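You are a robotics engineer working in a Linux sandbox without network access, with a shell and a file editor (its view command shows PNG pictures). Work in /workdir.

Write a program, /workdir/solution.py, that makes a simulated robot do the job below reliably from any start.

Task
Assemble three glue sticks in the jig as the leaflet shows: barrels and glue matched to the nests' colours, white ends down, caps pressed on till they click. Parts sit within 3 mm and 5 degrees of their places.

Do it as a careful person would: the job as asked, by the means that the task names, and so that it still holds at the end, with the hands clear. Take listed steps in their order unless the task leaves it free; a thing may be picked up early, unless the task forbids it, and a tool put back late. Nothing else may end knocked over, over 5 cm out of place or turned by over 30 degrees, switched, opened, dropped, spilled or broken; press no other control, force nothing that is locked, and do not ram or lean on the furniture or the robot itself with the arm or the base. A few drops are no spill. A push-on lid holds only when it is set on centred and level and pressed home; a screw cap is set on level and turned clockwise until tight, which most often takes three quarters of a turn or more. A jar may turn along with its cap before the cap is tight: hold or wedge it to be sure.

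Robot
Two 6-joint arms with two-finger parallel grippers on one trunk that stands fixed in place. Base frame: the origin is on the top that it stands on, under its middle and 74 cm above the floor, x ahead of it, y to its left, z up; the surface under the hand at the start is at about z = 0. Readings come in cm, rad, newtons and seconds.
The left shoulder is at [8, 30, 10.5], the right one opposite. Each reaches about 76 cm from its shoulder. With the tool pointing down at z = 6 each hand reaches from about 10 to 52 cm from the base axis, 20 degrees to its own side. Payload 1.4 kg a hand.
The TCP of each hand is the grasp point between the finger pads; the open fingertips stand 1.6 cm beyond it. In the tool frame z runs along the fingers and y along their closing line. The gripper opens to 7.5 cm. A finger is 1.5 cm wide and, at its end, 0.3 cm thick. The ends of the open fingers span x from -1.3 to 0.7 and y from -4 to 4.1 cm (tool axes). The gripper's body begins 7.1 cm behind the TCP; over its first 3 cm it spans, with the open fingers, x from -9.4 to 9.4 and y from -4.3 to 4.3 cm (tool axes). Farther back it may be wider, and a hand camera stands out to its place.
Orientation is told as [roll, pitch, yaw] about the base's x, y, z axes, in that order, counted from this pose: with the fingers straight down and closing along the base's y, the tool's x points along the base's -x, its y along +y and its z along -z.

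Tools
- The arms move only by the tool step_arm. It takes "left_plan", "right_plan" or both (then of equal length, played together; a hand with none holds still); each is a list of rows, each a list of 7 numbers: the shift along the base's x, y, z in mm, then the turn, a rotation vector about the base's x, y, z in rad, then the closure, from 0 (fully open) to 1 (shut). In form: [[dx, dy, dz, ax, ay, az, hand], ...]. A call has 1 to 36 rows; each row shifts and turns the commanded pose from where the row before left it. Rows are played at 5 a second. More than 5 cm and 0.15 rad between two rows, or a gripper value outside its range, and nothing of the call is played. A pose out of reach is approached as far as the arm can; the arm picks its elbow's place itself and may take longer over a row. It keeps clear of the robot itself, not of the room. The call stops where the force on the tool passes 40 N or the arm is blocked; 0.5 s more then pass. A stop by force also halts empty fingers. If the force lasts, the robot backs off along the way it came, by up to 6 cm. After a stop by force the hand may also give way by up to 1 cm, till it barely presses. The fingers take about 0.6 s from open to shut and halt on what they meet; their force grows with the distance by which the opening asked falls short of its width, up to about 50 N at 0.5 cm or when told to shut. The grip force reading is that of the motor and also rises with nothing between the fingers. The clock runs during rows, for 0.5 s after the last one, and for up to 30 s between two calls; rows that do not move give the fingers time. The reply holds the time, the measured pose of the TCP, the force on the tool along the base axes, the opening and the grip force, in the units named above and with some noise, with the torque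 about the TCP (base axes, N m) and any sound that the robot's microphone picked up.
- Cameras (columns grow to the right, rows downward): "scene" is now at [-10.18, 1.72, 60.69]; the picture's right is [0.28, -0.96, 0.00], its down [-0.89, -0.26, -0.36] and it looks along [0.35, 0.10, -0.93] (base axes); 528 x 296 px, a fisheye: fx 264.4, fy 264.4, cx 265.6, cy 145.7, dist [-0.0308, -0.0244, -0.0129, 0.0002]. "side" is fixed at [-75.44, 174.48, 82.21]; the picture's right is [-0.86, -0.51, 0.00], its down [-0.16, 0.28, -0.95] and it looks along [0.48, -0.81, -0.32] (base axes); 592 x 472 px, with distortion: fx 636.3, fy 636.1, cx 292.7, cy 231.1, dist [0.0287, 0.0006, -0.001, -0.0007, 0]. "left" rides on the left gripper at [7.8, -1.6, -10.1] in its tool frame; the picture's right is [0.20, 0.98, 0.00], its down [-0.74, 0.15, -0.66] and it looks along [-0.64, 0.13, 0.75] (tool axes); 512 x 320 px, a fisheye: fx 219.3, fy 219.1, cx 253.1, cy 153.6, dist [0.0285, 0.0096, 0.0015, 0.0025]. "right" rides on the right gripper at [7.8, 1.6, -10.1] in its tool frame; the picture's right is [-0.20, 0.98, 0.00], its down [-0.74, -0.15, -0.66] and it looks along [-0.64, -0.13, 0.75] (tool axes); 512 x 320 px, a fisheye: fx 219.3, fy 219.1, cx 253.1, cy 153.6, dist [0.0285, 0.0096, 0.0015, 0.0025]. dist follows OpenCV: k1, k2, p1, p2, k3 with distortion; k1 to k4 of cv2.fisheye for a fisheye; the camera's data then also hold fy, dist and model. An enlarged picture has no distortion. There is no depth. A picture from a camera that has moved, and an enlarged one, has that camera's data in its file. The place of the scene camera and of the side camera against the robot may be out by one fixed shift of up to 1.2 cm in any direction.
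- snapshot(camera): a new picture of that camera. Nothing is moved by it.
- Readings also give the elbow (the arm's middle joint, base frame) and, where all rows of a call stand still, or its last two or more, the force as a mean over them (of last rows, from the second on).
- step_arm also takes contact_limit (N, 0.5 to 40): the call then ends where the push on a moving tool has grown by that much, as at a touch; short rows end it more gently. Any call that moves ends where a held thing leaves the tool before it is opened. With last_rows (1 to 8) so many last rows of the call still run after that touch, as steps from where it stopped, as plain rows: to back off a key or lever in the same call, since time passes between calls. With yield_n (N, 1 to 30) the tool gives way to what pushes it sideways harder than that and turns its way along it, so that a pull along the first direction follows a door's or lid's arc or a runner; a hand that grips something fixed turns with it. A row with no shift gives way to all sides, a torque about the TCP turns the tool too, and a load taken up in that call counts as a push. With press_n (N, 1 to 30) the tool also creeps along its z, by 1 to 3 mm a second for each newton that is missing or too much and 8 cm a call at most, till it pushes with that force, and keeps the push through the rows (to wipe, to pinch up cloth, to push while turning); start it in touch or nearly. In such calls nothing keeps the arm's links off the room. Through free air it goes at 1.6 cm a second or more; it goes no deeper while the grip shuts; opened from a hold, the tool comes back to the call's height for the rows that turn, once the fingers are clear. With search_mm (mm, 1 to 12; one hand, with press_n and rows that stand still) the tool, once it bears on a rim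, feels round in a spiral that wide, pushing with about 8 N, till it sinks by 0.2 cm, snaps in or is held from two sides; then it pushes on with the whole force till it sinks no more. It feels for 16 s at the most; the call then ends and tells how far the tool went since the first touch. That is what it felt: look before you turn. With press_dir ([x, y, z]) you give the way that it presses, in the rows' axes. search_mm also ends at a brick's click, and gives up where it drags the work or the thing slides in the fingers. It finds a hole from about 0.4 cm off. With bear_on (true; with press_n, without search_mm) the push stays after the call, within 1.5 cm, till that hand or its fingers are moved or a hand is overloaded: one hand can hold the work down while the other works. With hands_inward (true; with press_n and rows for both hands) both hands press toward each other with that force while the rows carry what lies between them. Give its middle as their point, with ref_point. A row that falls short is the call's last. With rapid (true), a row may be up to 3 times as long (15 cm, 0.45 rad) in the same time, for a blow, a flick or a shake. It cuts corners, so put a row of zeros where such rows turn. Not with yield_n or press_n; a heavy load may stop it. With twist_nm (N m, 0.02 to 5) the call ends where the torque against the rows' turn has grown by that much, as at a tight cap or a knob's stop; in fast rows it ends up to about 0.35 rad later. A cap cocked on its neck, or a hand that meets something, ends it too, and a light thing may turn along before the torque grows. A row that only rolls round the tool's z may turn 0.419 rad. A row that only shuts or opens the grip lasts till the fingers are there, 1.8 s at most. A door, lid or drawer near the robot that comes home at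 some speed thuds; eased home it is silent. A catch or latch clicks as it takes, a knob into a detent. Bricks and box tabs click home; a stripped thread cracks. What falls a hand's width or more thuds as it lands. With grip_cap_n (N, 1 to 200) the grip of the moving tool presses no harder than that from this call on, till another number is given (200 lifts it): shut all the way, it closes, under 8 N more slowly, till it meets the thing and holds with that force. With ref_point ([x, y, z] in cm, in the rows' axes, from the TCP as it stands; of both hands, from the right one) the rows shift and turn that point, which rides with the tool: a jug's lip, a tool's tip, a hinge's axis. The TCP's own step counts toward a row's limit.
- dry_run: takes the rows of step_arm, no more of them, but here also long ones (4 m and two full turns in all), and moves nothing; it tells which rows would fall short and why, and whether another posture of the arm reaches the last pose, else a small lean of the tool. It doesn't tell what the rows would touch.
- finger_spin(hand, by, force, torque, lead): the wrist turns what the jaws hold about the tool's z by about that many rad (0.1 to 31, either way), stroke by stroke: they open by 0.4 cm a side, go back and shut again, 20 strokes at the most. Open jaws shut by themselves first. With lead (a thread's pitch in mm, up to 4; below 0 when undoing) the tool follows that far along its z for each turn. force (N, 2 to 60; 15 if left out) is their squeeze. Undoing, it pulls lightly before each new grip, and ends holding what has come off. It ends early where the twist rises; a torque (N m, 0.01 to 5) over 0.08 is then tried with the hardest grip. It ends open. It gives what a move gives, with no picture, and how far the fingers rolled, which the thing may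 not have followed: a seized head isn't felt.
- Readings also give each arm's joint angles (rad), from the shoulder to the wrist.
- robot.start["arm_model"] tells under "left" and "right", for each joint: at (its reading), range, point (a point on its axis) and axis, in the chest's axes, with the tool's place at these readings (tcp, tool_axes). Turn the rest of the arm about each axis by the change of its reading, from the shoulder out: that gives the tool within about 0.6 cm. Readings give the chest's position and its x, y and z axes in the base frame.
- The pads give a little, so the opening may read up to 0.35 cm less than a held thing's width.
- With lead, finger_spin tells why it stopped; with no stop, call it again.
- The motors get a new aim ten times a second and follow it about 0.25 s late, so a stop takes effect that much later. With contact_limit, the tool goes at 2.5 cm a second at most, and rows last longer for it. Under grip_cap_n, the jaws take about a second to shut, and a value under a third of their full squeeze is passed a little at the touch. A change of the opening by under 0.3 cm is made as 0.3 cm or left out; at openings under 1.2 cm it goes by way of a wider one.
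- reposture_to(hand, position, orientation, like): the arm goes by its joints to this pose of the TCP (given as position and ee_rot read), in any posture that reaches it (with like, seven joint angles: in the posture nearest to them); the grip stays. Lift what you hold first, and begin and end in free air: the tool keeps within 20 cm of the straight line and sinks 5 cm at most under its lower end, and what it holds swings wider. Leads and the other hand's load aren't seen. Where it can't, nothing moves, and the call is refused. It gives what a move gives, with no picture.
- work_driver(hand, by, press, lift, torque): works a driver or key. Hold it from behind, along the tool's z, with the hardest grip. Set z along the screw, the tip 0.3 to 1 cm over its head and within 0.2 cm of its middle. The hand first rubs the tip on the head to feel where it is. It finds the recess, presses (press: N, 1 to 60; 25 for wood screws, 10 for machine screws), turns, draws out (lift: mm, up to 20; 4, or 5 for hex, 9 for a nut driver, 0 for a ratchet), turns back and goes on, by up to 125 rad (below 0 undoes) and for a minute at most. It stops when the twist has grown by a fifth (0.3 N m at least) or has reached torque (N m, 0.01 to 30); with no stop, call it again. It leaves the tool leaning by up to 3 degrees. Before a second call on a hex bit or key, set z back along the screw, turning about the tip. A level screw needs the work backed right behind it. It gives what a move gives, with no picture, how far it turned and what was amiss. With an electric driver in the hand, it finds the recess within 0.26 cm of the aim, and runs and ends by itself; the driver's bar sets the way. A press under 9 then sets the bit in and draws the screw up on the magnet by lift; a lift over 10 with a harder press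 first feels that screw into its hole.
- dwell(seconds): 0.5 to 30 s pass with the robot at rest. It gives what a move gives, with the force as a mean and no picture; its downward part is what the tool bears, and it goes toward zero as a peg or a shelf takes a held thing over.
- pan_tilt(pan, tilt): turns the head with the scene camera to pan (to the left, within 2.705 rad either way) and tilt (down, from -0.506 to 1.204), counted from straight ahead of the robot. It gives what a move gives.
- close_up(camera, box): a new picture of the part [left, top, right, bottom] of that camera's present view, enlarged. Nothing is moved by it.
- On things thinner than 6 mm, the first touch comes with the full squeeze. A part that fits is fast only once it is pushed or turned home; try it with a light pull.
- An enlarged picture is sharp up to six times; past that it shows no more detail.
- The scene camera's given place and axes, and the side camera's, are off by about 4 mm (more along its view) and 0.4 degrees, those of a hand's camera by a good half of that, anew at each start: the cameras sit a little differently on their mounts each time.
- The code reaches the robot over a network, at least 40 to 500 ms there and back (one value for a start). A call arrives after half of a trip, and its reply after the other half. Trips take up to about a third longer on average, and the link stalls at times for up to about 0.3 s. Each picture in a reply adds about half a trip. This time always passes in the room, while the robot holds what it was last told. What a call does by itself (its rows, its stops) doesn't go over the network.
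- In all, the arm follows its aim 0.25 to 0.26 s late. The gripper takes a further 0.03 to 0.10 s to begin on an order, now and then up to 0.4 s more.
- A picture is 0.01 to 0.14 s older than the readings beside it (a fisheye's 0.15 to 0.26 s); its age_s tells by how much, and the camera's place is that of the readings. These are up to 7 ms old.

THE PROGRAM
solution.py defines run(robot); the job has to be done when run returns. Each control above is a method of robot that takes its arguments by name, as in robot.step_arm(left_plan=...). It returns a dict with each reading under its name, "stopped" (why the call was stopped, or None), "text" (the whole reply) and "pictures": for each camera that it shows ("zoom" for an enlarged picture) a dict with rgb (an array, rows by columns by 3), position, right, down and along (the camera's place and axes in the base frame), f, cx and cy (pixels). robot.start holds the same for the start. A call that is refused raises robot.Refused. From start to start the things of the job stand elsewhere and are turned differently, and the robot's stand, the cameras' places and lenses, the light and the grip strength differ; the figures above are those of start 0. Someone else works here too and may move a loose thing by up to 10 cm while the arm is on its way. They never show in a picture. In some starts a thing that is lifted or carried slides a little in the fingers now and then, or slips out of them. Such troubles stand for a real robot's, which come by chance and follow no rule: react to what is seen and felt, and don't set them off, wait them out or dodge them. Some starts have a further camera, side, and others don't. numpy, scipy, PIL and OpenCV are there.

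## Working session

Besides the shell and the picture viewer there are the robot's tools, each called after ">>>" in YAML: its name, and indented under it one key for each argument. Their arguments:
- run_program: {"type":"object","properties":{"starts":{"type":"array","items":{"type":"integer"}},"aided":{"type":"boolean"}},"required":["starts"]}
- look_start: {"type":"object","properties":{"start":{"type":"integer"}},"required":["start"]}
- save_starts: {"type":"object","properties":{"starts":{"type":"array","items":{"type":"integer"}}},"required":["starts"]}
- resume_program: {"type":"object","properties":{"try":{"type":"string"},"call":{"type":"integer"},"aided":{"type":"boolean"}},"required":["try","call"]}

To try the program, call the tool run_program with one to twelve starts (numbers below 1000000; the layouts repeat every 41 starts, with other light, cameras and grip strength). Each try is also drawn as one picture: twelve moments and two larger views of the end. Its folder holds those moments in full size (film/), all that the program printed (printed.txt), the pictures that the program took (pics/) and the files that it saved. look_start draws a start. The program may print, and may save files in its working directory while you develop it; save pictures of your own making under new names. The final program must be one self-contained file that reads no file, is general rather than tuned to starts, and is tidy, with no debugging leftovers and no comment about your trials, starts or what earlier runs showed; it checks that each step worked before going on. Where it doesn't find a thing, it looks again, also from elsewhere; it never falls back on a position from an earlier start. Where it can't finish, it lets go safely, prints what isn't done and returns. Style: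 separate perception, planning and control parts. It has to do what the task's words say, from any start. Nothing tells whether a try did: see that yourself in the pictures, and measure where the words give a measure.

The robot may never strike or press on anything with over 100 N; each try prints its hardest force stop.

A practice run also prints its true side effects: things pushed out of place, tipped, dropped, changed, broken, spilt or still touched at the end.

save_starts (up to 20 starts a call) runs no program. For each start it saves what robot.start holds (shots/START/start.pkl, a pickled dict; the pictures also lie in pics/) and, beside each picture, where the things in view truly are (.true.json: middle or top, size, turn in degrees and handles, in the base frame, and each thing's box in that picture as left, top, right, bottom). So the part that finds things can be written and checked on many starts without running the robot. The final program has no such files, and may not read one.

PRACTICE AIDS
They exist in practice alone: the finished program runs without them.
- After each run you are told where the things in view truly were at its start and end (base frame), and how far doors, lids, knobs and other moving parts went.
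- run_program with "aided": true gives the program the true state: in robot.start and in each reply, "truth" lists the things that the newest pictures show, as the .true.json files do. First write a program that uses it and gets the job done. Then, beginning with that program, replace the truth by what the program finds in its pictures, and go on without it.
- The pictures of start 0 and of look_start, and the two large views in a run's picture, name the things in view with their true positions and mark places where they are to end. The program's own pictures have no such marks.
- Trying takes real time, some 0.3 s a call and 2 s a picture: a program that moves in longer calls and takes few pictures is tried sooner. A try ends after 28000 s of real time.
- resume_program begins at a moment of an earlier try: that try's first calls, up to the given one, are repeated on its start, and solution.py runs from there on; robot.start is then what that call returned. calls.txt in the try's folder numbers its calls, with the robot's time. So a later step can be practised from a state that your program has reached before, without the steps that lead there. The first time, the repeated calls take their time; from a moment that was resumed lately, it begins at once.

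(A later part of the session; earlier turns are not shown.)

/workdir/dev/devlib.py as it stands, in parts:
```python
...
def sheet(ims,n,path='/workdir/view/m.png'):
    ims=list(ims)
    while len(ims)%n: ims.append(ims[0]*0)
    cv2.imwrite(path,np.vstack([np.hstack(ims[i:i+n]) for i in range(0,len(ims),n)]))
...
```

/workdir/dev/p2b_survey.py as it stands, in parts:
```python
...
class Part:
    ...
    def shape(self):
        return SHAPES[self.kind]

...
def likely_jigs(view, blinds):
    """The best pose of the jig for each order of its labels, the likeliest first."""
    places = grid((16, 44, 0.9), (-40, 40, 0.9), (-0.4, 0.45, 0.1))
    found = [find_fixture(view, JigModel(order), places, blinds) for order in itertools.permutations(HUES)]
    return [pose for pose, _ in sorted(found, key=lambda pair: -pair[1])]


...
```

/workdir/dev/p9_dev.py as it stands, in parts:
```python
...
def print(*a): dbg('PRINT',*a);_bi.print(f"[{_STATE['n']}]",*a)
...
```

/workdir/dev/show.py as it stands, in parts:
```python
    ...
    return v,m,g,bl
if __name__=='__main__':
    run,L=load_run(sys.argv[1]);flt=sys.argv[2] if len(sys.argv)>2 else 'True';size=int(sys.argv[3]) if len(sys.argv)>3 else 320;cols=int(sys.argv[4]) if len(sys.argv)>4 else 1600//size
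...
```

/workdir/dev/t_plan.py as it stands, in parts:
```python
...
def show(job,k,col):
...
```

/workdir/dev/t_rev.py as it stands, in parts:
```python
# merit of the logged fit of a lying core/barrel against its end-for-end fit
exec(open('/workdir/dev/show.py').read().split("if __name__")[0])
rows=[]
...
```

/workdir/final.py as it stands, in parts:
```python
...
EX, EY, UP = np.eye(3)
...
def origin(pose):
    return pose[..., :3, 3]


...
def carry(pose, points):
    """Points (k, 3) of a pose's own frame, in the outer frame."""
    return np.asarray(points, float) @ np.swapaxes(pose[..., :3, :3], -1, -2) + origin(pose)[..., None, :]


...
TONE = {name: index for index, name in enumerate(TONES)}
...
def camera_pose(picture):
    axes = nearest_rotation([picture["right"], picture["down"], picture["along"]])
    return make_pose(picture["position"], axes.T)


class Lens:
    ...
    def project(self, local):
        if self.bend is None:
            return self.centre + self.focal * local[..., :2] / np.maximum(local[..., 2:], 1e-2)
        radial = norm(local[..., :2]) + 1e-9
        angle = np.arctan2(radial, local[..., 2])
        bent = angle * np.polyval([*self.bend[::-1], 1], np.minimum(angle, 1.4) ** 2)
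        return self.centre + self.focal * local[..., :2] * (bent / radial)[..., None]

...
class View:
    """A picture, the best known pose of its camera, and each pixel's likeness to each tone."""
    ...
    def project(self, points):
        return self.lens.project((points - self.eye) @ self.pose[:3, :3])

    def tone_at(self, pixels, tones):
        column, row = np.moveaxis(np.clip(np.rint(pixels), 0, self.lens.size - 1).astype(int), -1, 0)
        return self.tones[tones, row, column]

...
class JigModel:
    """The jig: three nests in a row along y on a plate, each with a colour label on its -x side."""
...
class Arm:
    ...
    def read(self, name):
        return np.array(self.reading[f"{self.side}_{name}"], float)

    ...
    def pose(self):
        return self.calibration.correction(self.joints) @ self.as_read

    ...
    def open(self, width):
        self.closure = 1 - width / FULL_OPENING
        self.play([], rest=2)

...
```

>>> run_program:
  starts: [3000,3001,3002,3003,3004,3005,3006,3007,3008,3009,3010,3011]
  aided: false

```text
start 3000: the program ran to its end; ended at 640 s after 445 calls; force stops 0; side effects: none; picture: runs/032_start3000/film.png
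truly, at the start (base frame, cm): yellow stick barrel middle [28.9, 32.5, 2.6], turned -90.0 degrees; yellow glue core middle [14.3, -8.1, 4.8], turned -76.0 degrees; purple stick barrel middle [28.9, 45.5, 2.6], turned -90.0 degrees; purple glue core middle [15.8, -13.9, 4.8], turned -76.0 degrees; blue stick barrel middle [28.9, 39.0, 2.6], turned -90.0 degrees; blue glue core middle [12.8, -2.3, 4.8], turned -76.0 degrees; jumbo stick cap middle [33.1, -12.7, 1.9], turned -111.0 degrees; jumbo stick cap middle [31.0, -18.3, 1.9], turned -111.0 degrees; jumbo stick cap middle [28.8, -23.9, 1.9], turned -111.0 degrees; stick cap tray middle [31.0, -18.3, 0.6], turned -111.0 degrees; leaflet middle [57.9, 17.4, 13.3], turned -89.0 degrees; glue core tray middle [14.3, -8.1, 0.6], turned -76.0 degrees
truly, at the end (base frame, cm): yellow stick barrel middle [28.0, 17.5, 6.4], turned -158.0 degrees; yellow glue core middle [28.0, 17.5, 7.8], turned -14.0 degrees; purple stick barrel middle [27.9, 10.0, 6.4], turned -150.0 degrees; purple glue core middle [28.0, 10.0, 7.8], turned -116.0 degrees; blue stick barrel middle [27.9, 2.5, 6.4], turned -143.0 degrees; blue glue core middle [28.0, 2.4, 7.8], turned -41.0 degrees; jumbo stick cap middle [27.9, 2.5, 11.5], turned -69.0 degrees; jumbo stick cap middle [27.9, 10.0, 11.5], turned -71.0 degrees; jumbo stick cap middle [28.0, 17.5, 11.5], turned -113.0 degrees
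All three glue sticks are assembled.

start 3001: the program ran to its end; ended at 862 s after 478 calls; force stops 0; side effects: none; picture: runs/032_start3001/film.png
truly, at the start (base frame, cm): yellow stick barrel middle [28.9, 22.5, 2.6], turned -90.0 degrees; yellow glue core middle [19.9, -27.6, 4.8], turned -116.0 degrees; purple stick barrel middle [28.9, 35.5, 2.6], turned -90.0 degrees; purple glue core middle [17.3, -33.0, 4.8], turned -116.0 degrees; blue stick barrel middle [28.9, 29.0, 2.6], turned -90.0 degrees; blue glue core middle [22.5, -22.2, 4.8], turned -116.0 degrees; jumbo stick cap middle [38.0, -25.7, 1.9], turned -63.0 degrees; jumbo stick cap middle [40.8, -31.0, 1.9], turned -63.0 degrees; jumbo stick cap middle [43.5, -36.3, 1.9], turned -63.0 degrees; stick cap tray middle [40.8, -31.0, 0.6], turned -63.0 degrees; glue core tray middle [19.9, -27.6, 0.6], turned -116.0 degrees; leaflet middle [51.8, 9.2, 13.3], turned -94.0 degrees
truly, at the end (base frame, cm): yellow stick barrel middle [28.0, 7.6, 6.4], turned -111.0 degrees; yellow glue core middle [28.1, 7.5, 7.8], turned -59.0 degrees; purple stick barrel middle [28.0, 0.0, 6.4], turned -122.0 degrees; purple glue core middle [28.0, 0.0, 7.8], turned 6.0 degrees; blue stick barrel middle [28.0, -7.5, 6.4], turned -151.0 degrees; jumbo stick cap middle [28.0, 7.6, 11.5], turned 7.0 degrees; jumbo stick cap middle [28.0, 0.0, 11.5], turned 8.0 degrees; jumbo stick cap middle [28.0, -7.5, 11.5], turned -1.0 degrees
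Setback: the fingers do not get hold of the purple barrel
All three glue sticks are assembled.

start 3002: the program ran to its end; ended at 843 s after 477 calls; force stops 0; side effects: none; picture: runs/032_start3002/film.png
truly, at the start (base frame, cm): yellow stick barrel middle [28.9, 17.5, 2.6], turned -90.0 degrees; yellow glue core middle [18.2, -31.5, 4.8], turned -79.0 degrees; purple stick barrel middle [28.9, 30.5, 2.6], turned -90.0 degrees; purple glue core middle [19.3, -37.4, 4.8], turned -79.0 degrees; blue stick barrel middle [28.9, 24.0, 2.6], turned -90.0 degrees; blue glue core middle [17.0, -25.6, 4.8], turned -79.0 degrees; jumbo stick cap middle [46.8, -25.8, 1.9], turned -91.0 degrees; jumbo stick cap middle [46.7, -31.8, 1.9], turned -91.0 degrees; jumbo stick cap middle [46.6, -37.8, 1.9], turned -91.0 degrees; stick cap tray middle [46.7, -31.8, 0.6], turned -91.0 degrees; glue core tray middle [18.2, -31.5, 0.6], turned -79.0 degrees; leaflet middle [50.8, 2.7, 13.3], turned -76.0 degrees
truly, at the end (base frame, cm): yellow stick barrel middle [27.9, 2.5, 6.4], turned -145.0 degrees; yellow glue core middle [28.0, 2.5, 7.8], turned -6.0 degrees; purple stick barrel middle [27.9, -5.0, 6.4], turned -153.0 degrees; purple glue core middle [28.0, -4.9, 7.8], turned 53.0 degrees; blue stick barrel middle [28.0, -12.5, 6.4], turned -153.0 degrees; blue glue core middle [27.9, -12.5, 7.8], turned -29.0 degrees; jumbo stick cap middle [27.9, 2.5, 11.5], turned -8.0 degrees; jumbo stick cap middle [27.9, -5.0, 11.5], turned 10.0 degrees; jumbo stick cap middle [28.0, -12.5, 11.5], turned -10.0 degrees
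All three glue sticks are assembled.

start 3003: the program ran to its end; ended at 722 s after 435 calls; force stops 0; side effects: none; picture: runs/032_start3003/film.png
truly, at the start (base frame, cm): yellow stick barrel middle [28.9, 32.5, 2.6], turned -90.0 degrees; yellow glue core middle [20.0, -13.0, 4.8], turned -125.0 degrees; purple stick barrel middle [28.9, 45.5, 2.6], turned -90.0 degrees; purple glue core middle [16.6, -17.9, 4.8], turned -125.0 degrees; blue stick barrel middle [28.9, 39.0, 2.6], turned -90.0 degrees; blue glue core middle [23.5, -8.0, 4.8], turned -125.0 degrees; jumbo stick cap middle [36.0, -3.0, 1.9], turned -89.0 degrees; jumbo stick cap middle [36.1, -9.0, 1.9], turned -89.0 degrees; jumbo stick cap middle [36.2, -15.0, 1.9], turned -89.0 degrees; leaflet middle [54.9, 15.4, 13.3], turned -97.0 degrees; stick cap tray middle [36.1, -9.0, 0.6], turned -89.0 degrees; glue core tray middle [20.0, -13.0, 0.6], turned -125.0 degrees
truly, at the end (base frame, cm): yellow stick barrel middle [28.0, 17.5, 6.4], turned -152.0 degrees; yellow glue core middle [28.0, 17.4, 7.8], turned -94.0 degrees; purple stick barrel middle [28.0, 10.0, 6.4], turned -128.0 degrees; purple glue core middle [28.0, 10.0, 7.8], turned -48.0 degrees; blue stick barrel middle [28.0, 2.5, 6.4], turned -142.0 degrees; blue glue core middle [28.0, 2.5, 7.8], turned -104.0 degrees; jumbo stick cap middle [28.0, 2.5, 11.5], turned -81.0 degrees; jumbo stick cap middle [28.0, 10.0, 11.5], turned -100.0 degrees; jumbo stick cap middle [28.0, 17.5, 11.5], turned -121.0 degrees
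All three glue sticks are assembled.

start 3004: the program ran to its end; ended at 721 s after 464 calls; force stops 0; side effects: none; picture: runs/032_start3004/film.png
truly, at the start (base frame, cm): yellow stick barrel middle [28.9, 32.5, 2.6], turned -90.0 degrees; yellow glue core middle [18.9, -9.2, 4.8], turned -59.0 degrees; purple stick barrel middle [28.9, 45.5, 2.6], turned -90.0 degrees; purple glue core middle [22.0, -14.3, 4.8], turned -59.0 degrees; blue stick barrel middle [28.9, 39.0, 2.6], turned -90.0 degrees; blue glue core middle [15.7, -4.1, 4.8], turned -59.0 degrees; jumbo stick cap middle [39.2, -13.0, 1.9], turned -67.0 degrees; jumbo stick cap middle [41.5, -18.5, 1.9], turned -67.0 degrees; jumbo stick cap middle [43.9, -24.1, 1.9], turned -67.0 degrees; stick cap tray middle [41.5, -18.5, 0.6], turned -67.0 degrees; leaflet middle [53.2, 19.2, 13.3], turned -98.0 degrees; glue core tray middle [18.9, -9.2, 0.6], turned -59.0 degrees
truly, at the end (base frame, cm): yellow stick barrel middle [28.0, 17.5, 6.4], turned -92.0 degrees; yellow glue core middle [28.0, 17.5, 7.8], turned -29.0 degrees; purple stick barrel middle [28.0, 10.0, 6.4], turned -90.0 degrees; purple glue core middle [28.0, 10.0, 7.8], turned -44.0 degrees; blue stick barrel middle [27.9, 2.5, 6.4], turned -146.0 degrees; blue glue core middle [27.9, 2.5, 7.8], turned -42.0 degrees; jumbo stick cap middle [28.0, 10.0, 11.5], turned -97.0 degrees; jumbo stick cap middle [28.0, 17.5, 11.5], turned -147.0 degrees; jumbo stick cap middle [27.9, 2.5, 11.5], turned 4.0 degrees
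Setback: the fingers do not get hold of the purple barrel
All three glue sticks are assembled.

start 3005: the program ran to its end; ended at 724 s after 444 calls; force stops 0; side effects: none; picture: runs/032_start3005/film.png
truly, at the start (base frame, cm): yellow stick barrel middle [28.9, 42.5, 2.6], turned -90.0 degrees; yellow glue core middle [13.3, -6.3, 4.8], turned -77.0 degrees; purple stick barrel middle [28.9, 55.5, 2.6], turned -90.0 degrees; purple glue core middle [14.6, -12.2, 4.8], turned -77.0 degrees; blue stick barrel middle [28.9, 49.0, 2.6], turned -90.0 degrees; blue glue core middle [12.0, -0.5, 4.8], turned -77.0 degrees; jumbo stick cap middle [31.8, -6.8, 1.9], turned -54.0 degrees; jumbo stick cap middle [35.3, -11.6, 1.9], turned -54.0 degrees; jumbo stick cap middle [38.8, -16.5, 1.9], turned -54.0 degrees; leaflet middle [48.3, 26.3, 13.3], turned -97.0 degrees; stick cap tray middle [35.3, -11.6, 0.6], turned -54.0 degrees; glue core tray middle [13.3, -6.3, 0.6], turned -77.0 degrees
truly, at the end (base frame, cm): yellow stick barrel middle [28.0, 27.6, 6.4], turned -119.0 degrees; yellow glue core middle [27.9, 27.5, 7.8], turned -6.0 degrees; purple stick barrel middle [28.0, 20.0, 6.4], turned -152.0 degrees; purple glue core middle [28.0, 20.0, 7.8], turned -31.0 degrees; blue stick barrel middle [28.0, 12.5, 6.4], turned -30.0 degrees; blue glue core middle [28.0, 12.6, 7.8], turned -22.0 degrees; jumbo stick cap middle [28.0, 12.5, 11.5], turned -94.0 degrees; jumbo stick cap middle [28.0, 20.0, 11.5], turned -84.0 degrees; jumbo stick cap middle [28.0, 27.6, 11.5], turned -24.0 degrees
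All three glue sticks are assembled.

start 3006: the program ran to its end; ended at 858 s after 430 calls; force stops 0; side effects: none; picture: runs/032_start3006/film.png
truly, at the start (base frame, cm): yellow stick barrel middle [28.9, 32.5, 2.6], turned -90.0 degrees; yellow glue core middle [18.6, -12.7, 4.8], turned -72.0 degrees; purple stick barrel middle [28.9, 45.5, 2.6], turned -90.0 degrees; purple glue core middle [20.4, -18.4, 4.8], turned -72.0 degrees; blue stick barrel middle [28.9, 39.0, 2.6], turned -90.0 degrees; blue glue core middle [16.7, -7.0, 4.8], turned -72.0 degrees; jumbo stick cap middle [33.6, -15.0, 1.9], turned -82.0 degrees; jumbo stick cap middle [34.4, -20.9, 1.9], turned -82.0 degrees; jumbo stick cap middle [35.3, -26.9, 1.9], turned -82.0 degrees; stick cap tray middle [34.4, -20.9, 0.6], turned -82.0 degrees; glue core tray middle [18.6, -12.7, 0.6], turned -72.0 degrees; leaflet middle [57.9, 3.5, 13.3], turned -90.0 degrees
truly, at the end (base frame, cm): yellow stick barrel middle [28.0, 17.5, 6.4], turned -153.0 degrees; yellow glue core middle [28.0, 17.5, 7.8], turned -37.0 degrees; purple stick barrel middle [28.0, 10.0, 6.4], turned -143.0 degrees; purple glue core middle [28.0, 9.9, 7.8], turned -50.0 degrees; blue stick barrel middle [28.0, 2.4, 6.4], turned -146.0 degrees; blue glue core middle [28.0, 2.4, 7.8], turned -62.0 degrees; jumbo stick cap middle [28.0, 2.4, 11.5], turned -82.0 degrees; jumbo stick cap middle [28.0, 10.0, 11.5], turned -53.0 degrees; jumbo stick cap middle [28.0, 17.5, 11.5], turned -120.0 degrees
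All three glue sticks are assembled.

start 3007: the program ran to its end; ended at 645 s after 382 calls; force stops 0; side effects: none; picture: runs/032_start3007/film.png
truly, at the start (base frame, cm): yellow stick barrel middle [28.9, 32.5, 2.6], turned -90.0 degrees; yellow glue core middle [14.2, -6.5, 4.8], turned -68.0 degrees; purple stick barrel middle [28.9, 45.5, 2.6], turned -90.0 degrees; purple glue core middle [16.4, -12.0, 4.8], turned -68.0 degrees; blue stick barrel middle [28.9, 39.0, 2.6], turned -90.0 degrees; blue glue core middle [11.9, -0.9, 4.8], turned -68.0 degrees; jumbo stick cap middle [38.8, -17.9, 1.9], turned -124.0 degrees; jumbo stick cap middle [35.4, -22.9, 1.9], turned -124.0 degrees; jumbo stick cap middle [32.1, -27.8, 1.9], turned -124.0 degrees; stick cap tray middle [35.4, -22.9, 0.6], turned -124.0 degrees; leaflet middle [51.7, 17.0, 13.3], turned -104.0 degrees; glue core tray middle [14.2, -6.5, 0.6], turned -68.0 degrees
truly, at the end (base frame, cm): yellow stick barrel middle [28.0, 17.6, 6.4], turned -150.0 degrees; yellow glue core middle [28.0, 17.6, 7.8], turned -16.0 degrees; purple stick barrel middle [28.0, 10.0, 6.4], turned -111.0 degrees; purple glue core middle [27.9, 10.0, 7.8], turned -36.0 degrees; blue stick barrel middle [28.0, 2.5, 6.4], turned -141.0 degrees; blue glue core middle [28.0, 2.5, 7.8], turned -11.0 degrees; jumbo stick cap middle [28.0, 2.5, 11.5], turned -84.0 degrees; jumbo stick cap middle [28.0, 10.0, 11.5], turned -74.0 degrees; jumbo stick cap middle [28.0, 17.6, 11.5], turned -141.0 degrees
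All three glue sticks are assembled.

start 3008: the program ran to its end; ended at 823 s after 452 calls; force stops 0; side effects: none; picture: runs/032_start3008/film.png
truly, at the start (base frame, cm): yellow stick barrel middle [28.9, 22.5, 2.6], turned -90.0 degrees; yellow glue core middle [17.3, -30.0, 4.8], turned -87.0 degrees; purple stick barrel middle [28.9, 35.5, 2.6], turned -90.0 degrees; purple glue core middle [17.6, -36.0, 4.8], turned -87.0 degrees; blue stick barrel middle [28.9, 29.0, 2.6], turned -90.0 degrees; blue glue core middle [16.9, -24.0, 4.8], turned -87.0 degrees; jumbo stick cap middle [41.8, -25.2, 1.9], turned -104.0 degrees; jumbo stick cap middle [40.4, -31.0, 1.9], turned -104.0 degrees; jumbo stick cap middle [38.9, -36.8, 1.9], turned -104.0 degrees; stick cap tray middle [40.4, -31.0, 0.6], turned -104.0 degrees; glue core tray middle [17.3, -30.0, 0.6], turned -87.0 degrees; leaflet middle [54.5, 4.0, 13.3], turned -97.0 degrees
truly, at the end (base frame, cm): yellow stick barrel middle [28.0, 7.5, 6.4], turned -145.0 degrees; yellow glue core middle [28.0, 7.5, 7.8], turned 10.0 degrees; purple stick barrel middle [28.0, -0.1, 6.4], turned -140.0 degrees; purple glue core middle [28.0, -0.1, 7.8], turned 38.0 degrees; blue stick barrel middle [28.0, -7.5, 6.4], turned -151.0 degrees; blue glue core middle [28.1, -7.5, 7.8], turned -26.0 degrees; jumbo stick cap middle [28.0, 7.5, 11.5], turned -4.0 degrees; jumbo stick cap middle [28.0, -0.1, 11.5], turned 8.0 degrees; jumbo stick cap middle [28.0, -7.5, 11.5], turned 7.0 degrees
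All three glue sticks are assembled.

start 3009: the program ran to its end; ended at 893 s after 526 calls; force stops 0; side effects: none; picture: runs/032_start3009/film.png
truly, at the start (base frame, cm): yellow stick barrel middle [28.9, 2.5, 2.6], turned -90.0 degrees; yellow glue core middle [17.9, -46.5, 4.8], turned -124.0 degrees; purple stick barrel middle [28.9, 15.5, 2.6], turned -90.0 degrees; purple glue core middle [14.6, -51.5, 4.8], turned -124.0 degrees; blue stick barrel middle [28.9, 9.0, 2.6], turned -90.0 degrees; blue glue core middle [21.2, -41.5, 4.8], turned -124.0 degrees; jumbo stick cap middle [37.1, -43.4, 1.9], turned -103.0 degrees; jumbo stick cap middle [35.7, -49.2, 1.9], turned -103.0 degrees; jumbo stick cap middle [34.3, -55.1, 1.9], turned -103.0 degrees; glue core tray middle [17.9, -46.5, 0.6], turned -124.0 degrees; stick cap tray middle [35.7, -49.2, 0.6], turned -103.0 degrees; leaflet middle [52.3, -10.2, 13.3], turned -88.0 degrees
truly, at the end (base frame, cm): yellow stick barrel middle [28.0, -12.5, 6.4], turned -144.0 degrees; yellow glue core middle [28.0, -12.6, 7.8], turned -8.0 degrees; purple stick barrel middle [28.0, -20.1, 6.4], turned -153.0 degrees; purple glue core middle [28.0, -20.1, 7.8], turned 33.0 degrees; blue stick barrel middle [28.0, -27.5, 6.4], turned -141.0 degrees; blue glue core middle [27.9, -27.5, 7.8], turned -31.0 degrees; jumbo stick cap middle [28.0, -12.5, 11.5], turned -4.0 degrees; jumbo stick cap middle [28.0, -20.1, 11.5], turned -12.0 degrees; jumbo stick cap middle [28.0, -27.5, 11.5], turned -46.0 degrees
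Setback: the blue barrel has slipped out of the fingers
Setback: the fingers do not get hold of the purple barrel
All three glue sticks are assembled.

start 3010: the program ran to its end; ended at 607 s after 406 calls; force stops 0; side effects: none; picture: runs/032_start3010/film.png
truly, at the start (base frame, cm): yellow stick barrel middle [28.9, 22.5, 2.6], turned -90.0 degrees; yellow glue core middle [15.3, -15.8, 4.8], turned -94.0 degrees; purple stick barrel middle [28.9, 35.5, 2.6], turned -90.0 degrees; purple glue core middle [14.8, -21.8, 4.8], turned -94.0 degrees; blue stick barrel middle [28.9, 29.0, 2.6], turned -90.0 degrees; blue glue core middle [15.7, -9.8, 4.8], turned -94.0 degrees; jumbo stick cap middle [30.4, -25.7, 1.9], turned -80.0 degrees; jumbo stick cap middle [31.5, -31.6, 1.9], turned -80.0 degrees; jumbo stick cap middle [32.6, -37.5, 1.9], turned -80.0 degrees; stick cap tray middle [31.5, -31.6, 0.6], turned -80.0 degrees; glue core tray middle [15.3, -15.8, 0.6], turned -94.0 degrees; leaflet middle [58.2, 0.0, 13.3], turned -89.0 degrees
truly, at the end (base frame, cm): yellow stick barrel middle [27.9, 7.5, 6.4], turned -148.0 degrees; yellow glue core middle [28.0, 7.5, 7.8], turned -69.0 degrees; purple stick barrel middle [28.0, 0.0, 6.4], turned -140.0 degrees; blue stick barrel middle [28.0, -7.5, 6.4], turned -150.0 degrees; blue glue core middle [28.0, -7.5, 7.8], turned -78.0 degrees; jumbo stick cap middle [27.9, 7.5, 11.5], turned 2.0 degrees; jumbo stick cap middle [28.0, 0.0, 11.5], turned 2.0 degrees; jumbo stick cap middle [28.0, -7.5, 11.5], turned 1.0 degrees
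All three glue sticks are assembled.

start 3011: the program ran to its end; ended at 617 s after 473 calls; force stops 0; side effects: none; picture: runs/032_start3011/film.png
truly, at the start (base frame, cm): yellow stick barrel middle [28.9, 32.5, 2.6], turned -90.0 degrees; yellow glue core middle [14.8, -11.3, 4.8], turned -68.0 degrees; purple stick barrel middle [28.9, 45.5, 2.6], turned -90.0 degrees; purple glue core middle [17.0, -16.9, 4.8], turned -68.0 degrees; blue stick barrel middle [28.9, 39.0, 2.6], turned -90.0 degrees; blue glue core middle [12.6, -5.7, 4.8], turned -68.0 degrees; jumbo stick cap middle [31.5, -18.9, 1.9], turned -82.0 degrees; jumbo stick cap middle [32.3, -24.9, 1.9], turned -82.0 degrees; jumbo stick cap middle [33.2, -30.8, 1.9], turned -82.0 degrees; stick cap tray middle [32.3, -24.9, 0.6], turned -82.0 degrees; leaflet middle [55.0, 18.9, 13.3], turned -98.0 degrees; glue core tray middle [14.8, -11.3, 0.6], turned -68.0 degrees
truly, at the end (base frame, cm): yellow stick barrel middle [28.0, 17.5, 6.4], turned -150.0 degrees; yellow glue core middle [28.0, 17.6, 7.8], turned -18.0 degrees; purple stick barrel middle [28.0, 10.0, 6.4], turned -114.0 degrees; purple glue core middle [28.0, 10.0, 7.8], turned -40.0 degrees; blue stick barrel middle [27.9, 2.5, 6.4], turned -145.0 degrees; blue glue core middle [27.9, 2.4, 7.8], turned -37.0 degrees; jumbo stick cap middle [27.9, 2.5, 11.5], turned -82.0 degrees; jumbo stick cap middle [28.0, 10.0, 11.5], turned -71.0 degrees; jumbo stick cap middle [28.0, 17.5, 11.5], turned -43.0 degrees
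All three glue sticks are assembled.
```

```bash
cd /workdir; cmp solution.py runs/032_start3000/solution.py && echo same; ls runs/032_start3001 runs/032_start3001/film | tr '\n' ' '; echo; ls runs/032_start3001/pics | sed -n 1,6p | tr '\n' ' '; echo; sed -n '1,3p;300,304p' runs/032_start3001/calls.txt | cut -c1-200; for r in 022 027 028 029 030 031 032; do echo -n "$r: "; cat runs/${r}_start*/printed.txt | grep -c "do not get hold of the .* barrel"; done
```

```text
same
runs/032_start3001: calls.txt film film.png pics printed.txt solution.py  runs/032_start3001/film: 00_0s.png 01_42s.png 02_89s.png 03_136s.png 04_187s.png 05_257s.png 06_364s.png 07_471s.png 08_602s.png 09_665s.png 10_762s.png 11_862s.png 
000_left.json 000_left.png 000_right.json 000_right.png 000_scene.json 000_scene.png 
1 4.8 s step_arm
2 9.6 s step_arm
3 11.0 s pan_tilt
300 603.3 s step_arm
301 603.6 s close_up
302 607.9 s step_arm
303 608.2 s snapshot
304 612.5 s step_arm
022: 2
027: 3
028: 4
029: 2
030: 4
031: 1
032: 3
```

View /workdir/runs/032_start3001/film.png

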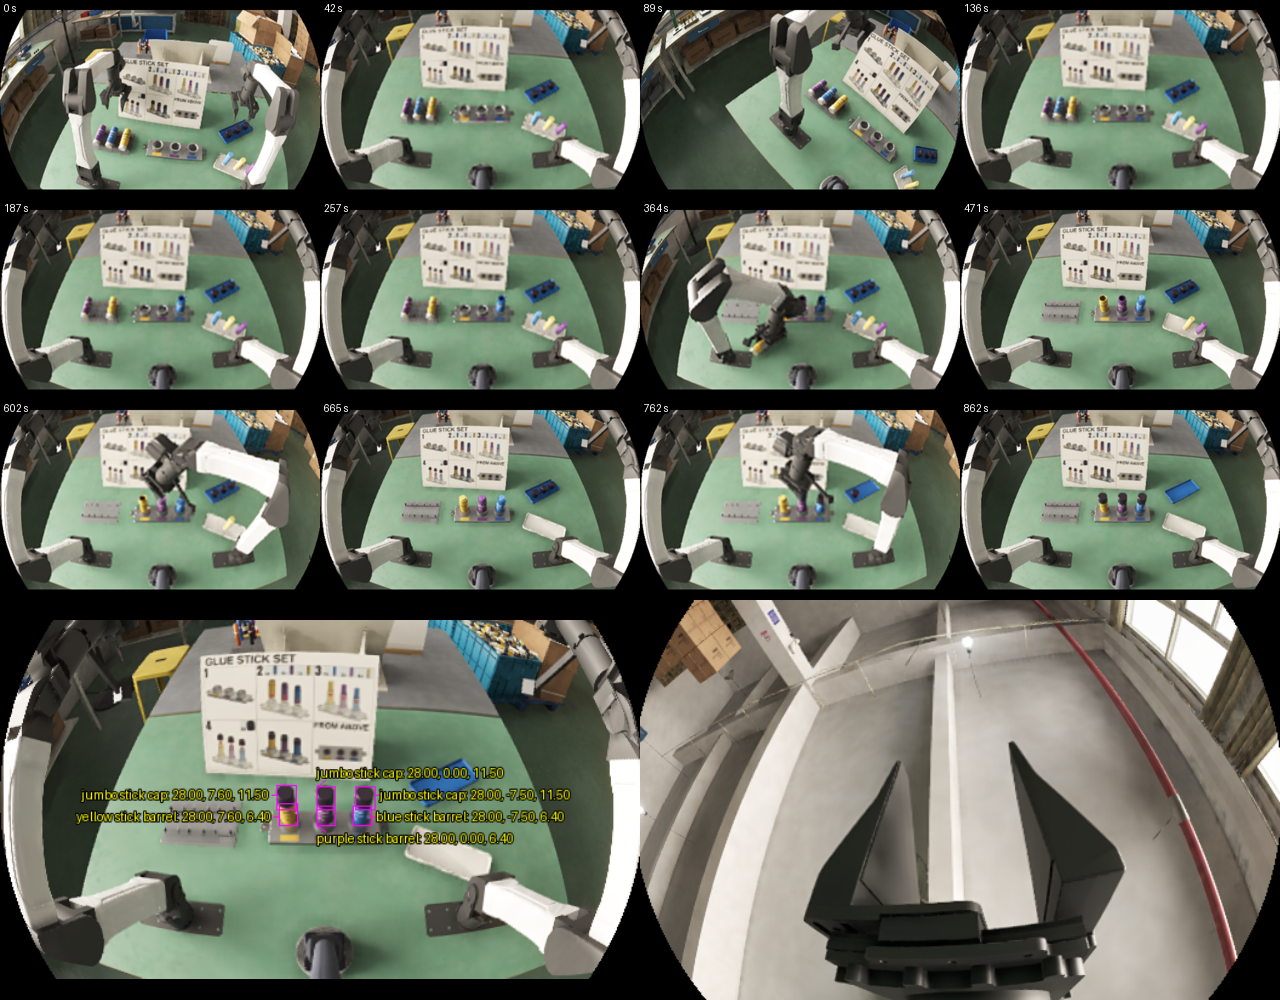

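```bash
cd /workdir; cat > dev/check.py <<'E'
# python3 dev/check.py RUN: the jig before the first cap (program's own picture) and at the end (film), for each try
exec(open('/workdir/dev/show.py').read().split("if __name__")[0])
import json
ims=[]
for run in sorted(glob.glob(f'/workdir/runs/{sys.argv[1]}_start*')):
    num=lambda p:int(os.path.basename(p).split('_')[0])
    S=sorted([p for p in glob.glob(run+'/pics/*_scene.png') if num(p)>0],key=num)
    if not S: print('no pictures',run);continue
    def load(p):
        m=json.load(open(p[:-4]+'.json'));im=cv2.imread(p);return im,View(dict(m,rgb=im[:,:,::-1]),camera_pose(m),np.ones(3))
    im,v=load(S[0]);jig=likely_jigs(v,[])[0];nests=carry(jig,[n*EY for n in JigModel.NESTS]);pick=None
    for p in S[::-1]:
        im,v=load(p)
        if abs(v.pose[1,2])<0.1 and v.tone_at(v.project(nests+12*UP),TONE['dark']).max()<0.5 and v.tone_at(v.project(nests+9*UP),TONE['label']).min()>0.3: pick=p;break
    im,v=load(pick or S[-1]);c=v.project(origin(jig)+5*UP).astype(int);crop=lambda im,s:cv2.resize(im[int((c[1]-30)*s):int((c[1]+30)*s),int((c[0]-52)*s):int((c[0]+52)*s)],(390,225),interpolation=cv2.INTER_CUBIC)
    end=cv2.imread(sorted(glob.glob(run+'/film/*.png'))[-1]);a=crop(im,1);cv2.putText(a,run[-4:]+('' if pick else ' ?'),(3,15),0,0.55,(0,0,255),2);ims+=[a,crop(end,end.shape[1]/528)]
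sheet(ims,4)
E
python3 dev/check.py 032
```

```text
(no output)
```

View /workdir/view/m.png

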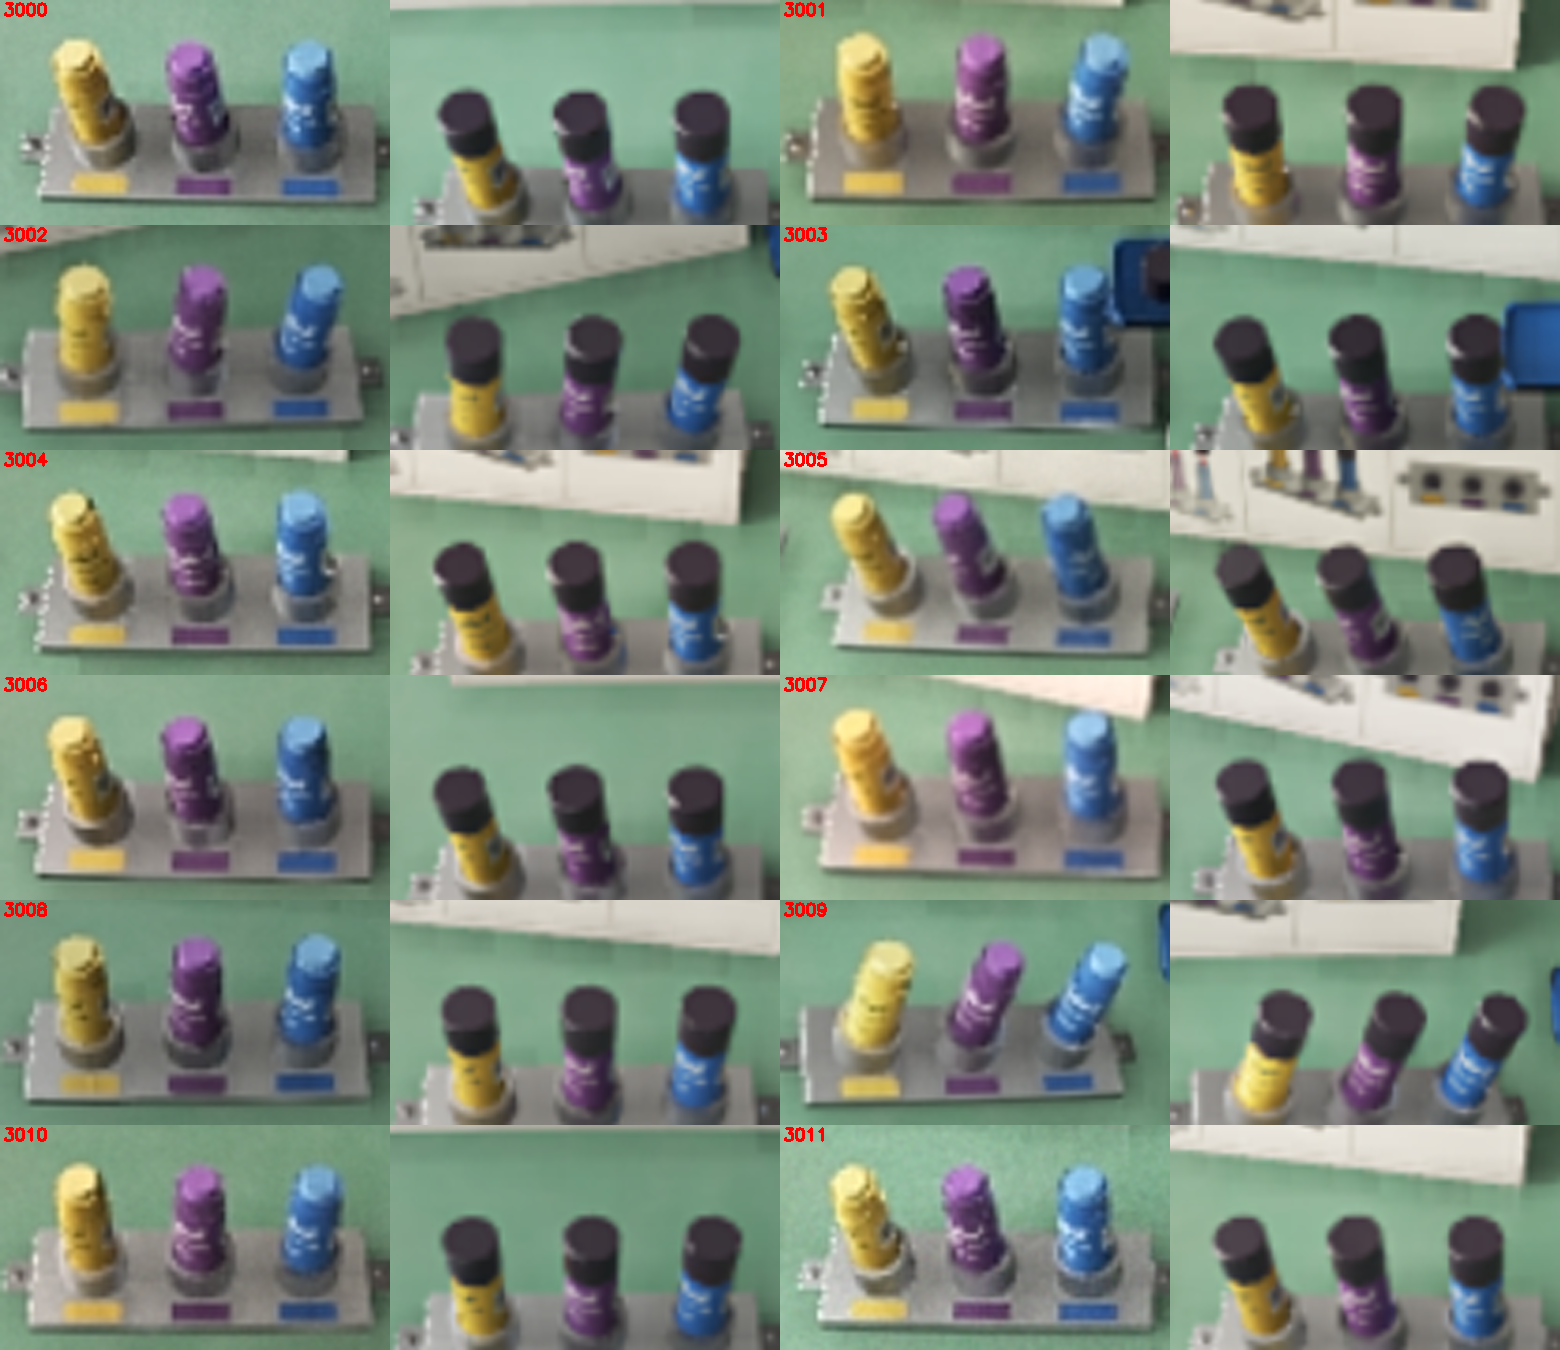

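```bash
cd /workdir; cmp solution.py runs/032_start3000/solution.py && echo same; python -m py_compile solution.py && echo compiles; wc -l solution.py; grep -n -i -E "truth|open\(|pickle|imwrite|\.save\(|TODO|debug" solution.py | head; ls runs | tail -15; for d in runs/032_*; do echo "== $d"; tail -n 8 $d/printed.txt; done
```

```text
same
compiles
2198 solution.py
339:def cap_end_is_open(view, face, blinds):
669:            is_open = cap_end_is_open(view, near, blinds)
1654:    def open(self, width):
1790:        self.arm.open(transfer.opening)
1808:            arm.open(transfer.opening)
2011:        self.arm.open(HANDLING[self.part.kind].opening)
031_start165
031_start247
031_start288
032_start3000
032_start3001
032_start3002
032_start3003
032_start3004
032_start3005
032_start3006
032_start3007
032_start3008
032_start3009
032_start3010
032_start3011
== runs/032_start3000
All three glue sticks are assembled.
== runs/032_start3001
Setback: the fingers do not get hold of the purple barrel
All three glue sticks are assembled.
== runs/032_start3002
All three glue sticks are assembled.
== runs/032_start3003
All three glue sticks are assembled.
== runs/032_start3004
Setback: the fingers do not get hold of the purple barrel
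All three glue sticks are assembled.
== runs/032_start3005
All three glue sticks are assembled.
== runs/032_start3006
All three glue sticks are assembled.
== runs/032_start3007
All three glue sticks are assembled.
== runs/032_start3008
All three glue sticks are assembled.
== runs/032_start3009
Setback: the blue barrel has slipped out of the fingers
Setback: the fingers do not get hold of the purple barrel
All three glue sticks are assembled.
== runs/032_start3010
All three glue sticks are assembled.
== runs/032_start3011
All three glue sticks are assembled.
```

```bash
cd /workdir; ls runs/032_start3001; head -c 1500 runs/032_start3001/calls.txt; echo; wc -l runs/032_start3001/calls.txt; grep -n "do not get hold" -B32 -A8 solution.py | sed -n 1,120p
```

```text
calls.txt
film
film.png
pics
printed.txt
solution.py
1 4.8 s step_arm
2 9.6 s step_arm
3 11.0 s pan_tilt
4 11.3 s snapshot
5 28.9 s close_up
6 29.6 s snapshot
7 35.0 s close_up
8 37.5 s close_up
9 41.6 s close_up
10 62.2 s close_up
11 70.3 s pan_tilt
12 73.3 s step_arm
13 76.5 s step_arm
14 76.8 s snapshot
15 77.8 s close_up
16 78.8 s close_up
17 80.8 s close_up
18 89.0 s pan_tilt
19 89.3 s snapshot
20 90.3 s close_up
21 92.0 s close_up
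22 96.1 s pan_tilt
23 99.2 s step_arm
24 102.3 s step_arm
25 106.8 s step_arm
26 107.0 s close_up
27 110.4 s step_arm
28 110.7 s close_up
29 114.1 s step_arm
30 114.4 s close_up
31 118.9 s step_arm
32 123.5 s step_arm
33 123.7 s close_up
34 127.3 s step_arm
35 127.6 s close_up
36 130.9 s step_arm
37 131.2 s close_up
38 135.8 s step_arm
39 136.1 s snapshot
40 140.1 s step_arm
41 144.8 s step_arm
42 145.0 s close_up
43 146.5 s step_arm
44 146.8 s close_up
45 149.7 s step_arm
46 150.7 s step_arm
47 151.7 s step_arm
48 152.7 s step_arm
49 155.5 s step_arm
50 157.1 s step_arm
51 157.4 s close_up
52 164.4 s step_arm
53 164.7 s close_up
54 165.2 s close_up
55 167.8 s step_arm
56 168.1 s close_up
57 170.6 s step_arm
58 171.6 s step_arm
59 172.6 s step_arm
60 172.8 s close_up
61 175.7 s step_arm
62 176.7 s step_arm
63 177.7 s step_arm
64 178.9 s step_arm
65 180.3 s step_arm
66 181.9 s step_arm
67 182.2 s close_up
68 187.4 s step_arm
69 187.7 s snapshot
70 191.3 s step_arm
71 195.8 s step_arm
72 196.0 s close_up
73 197.9 s step_arm
74 198.2 s close_up
75 201.4 s step_arm
76 202.4 s step_arm
77 205.2 s ste
478 runs/032_start3001/calls.txt
1778-            self.bench.strike_off(part)
1779-            raise Setback(f"the {part} is not where it was")
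1780-        if part.kind == "cap" and not found.points_like(expected):
1781-            found.ends_known = False
1782-        found.read_ends(view, blinds)
1783-        part.pose, part.ends_known = make_pose(part.centre - found.centre) @ found.pose, found.ends_known
1784-        if not found.points_like(expected):
1785-            raise Setback(f"the {part} is turned otherwise than it seemed")
1786-        return found.pose
1787-
1788-    def approach(self, part, transfer):
1789-        """Goes to the part and sights it, looking more widely where it was missed before."""
1790-        self.arm.open(transfer.opening)
1791-        self.travel(self.arm.calibration.joints_for(transfer.above))
1792-        return self.sight(part, part.pose, 1.6 if self.bench.misses_near(part) else 0.9)
1793-
1794-    def grip(self, part, transfer):
1795-        """Goes to the part, finds it from close by and grips it; returns the pose that the hand came down from."""
1796-        arm = self.arm
1797-        above, grasp = inverse(part.pose) @ transfer.above, inverse(part.pose) @ transfer.grasp
1798-        pose = self.approach(part, transfer)
1799-        arm.settle(pose @ above, np.zeros(3), 0.2, tries=3)
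1800-        pose = self.sight(part, pose, 0.3)
1801-        self.bench.remove(part)
1802-        if arm.move(raised(pose @ grasp, 1.2), contact_limit=12):
1803-            arm.settle(pose @ grasp, np.zeros(3), 0.12, tries=4)
1804-            arm.shut(HANDLING[part.kind].force)
1805-            if self.fits(part):
1806-                self.part, self.in_tool = part.moved_to(pose), make_pose(-inverse(grasp)[1, 3] * EY) @ inverse(grasp)
1807-                return pose @ above
1808-            arm.open(transfer.opening)
1809-        arm.move(pose @ above)
1810:        raise Setback(f"the fingers do not get hold of the {part}")
1811-
1812-    def take(self, part, transfer):
1813-        self.arm.move(self.grip(part, transfer))
1814-        self.measure_grip()
1815-        if not -0.5 < inverse(self.in_tool)[2, 3] < part.shape.length + 0.5:
1816-            self.put_down(self.part)
1817-            raise Setback(f"the {part} has slid to the fingertips")
1818-
```

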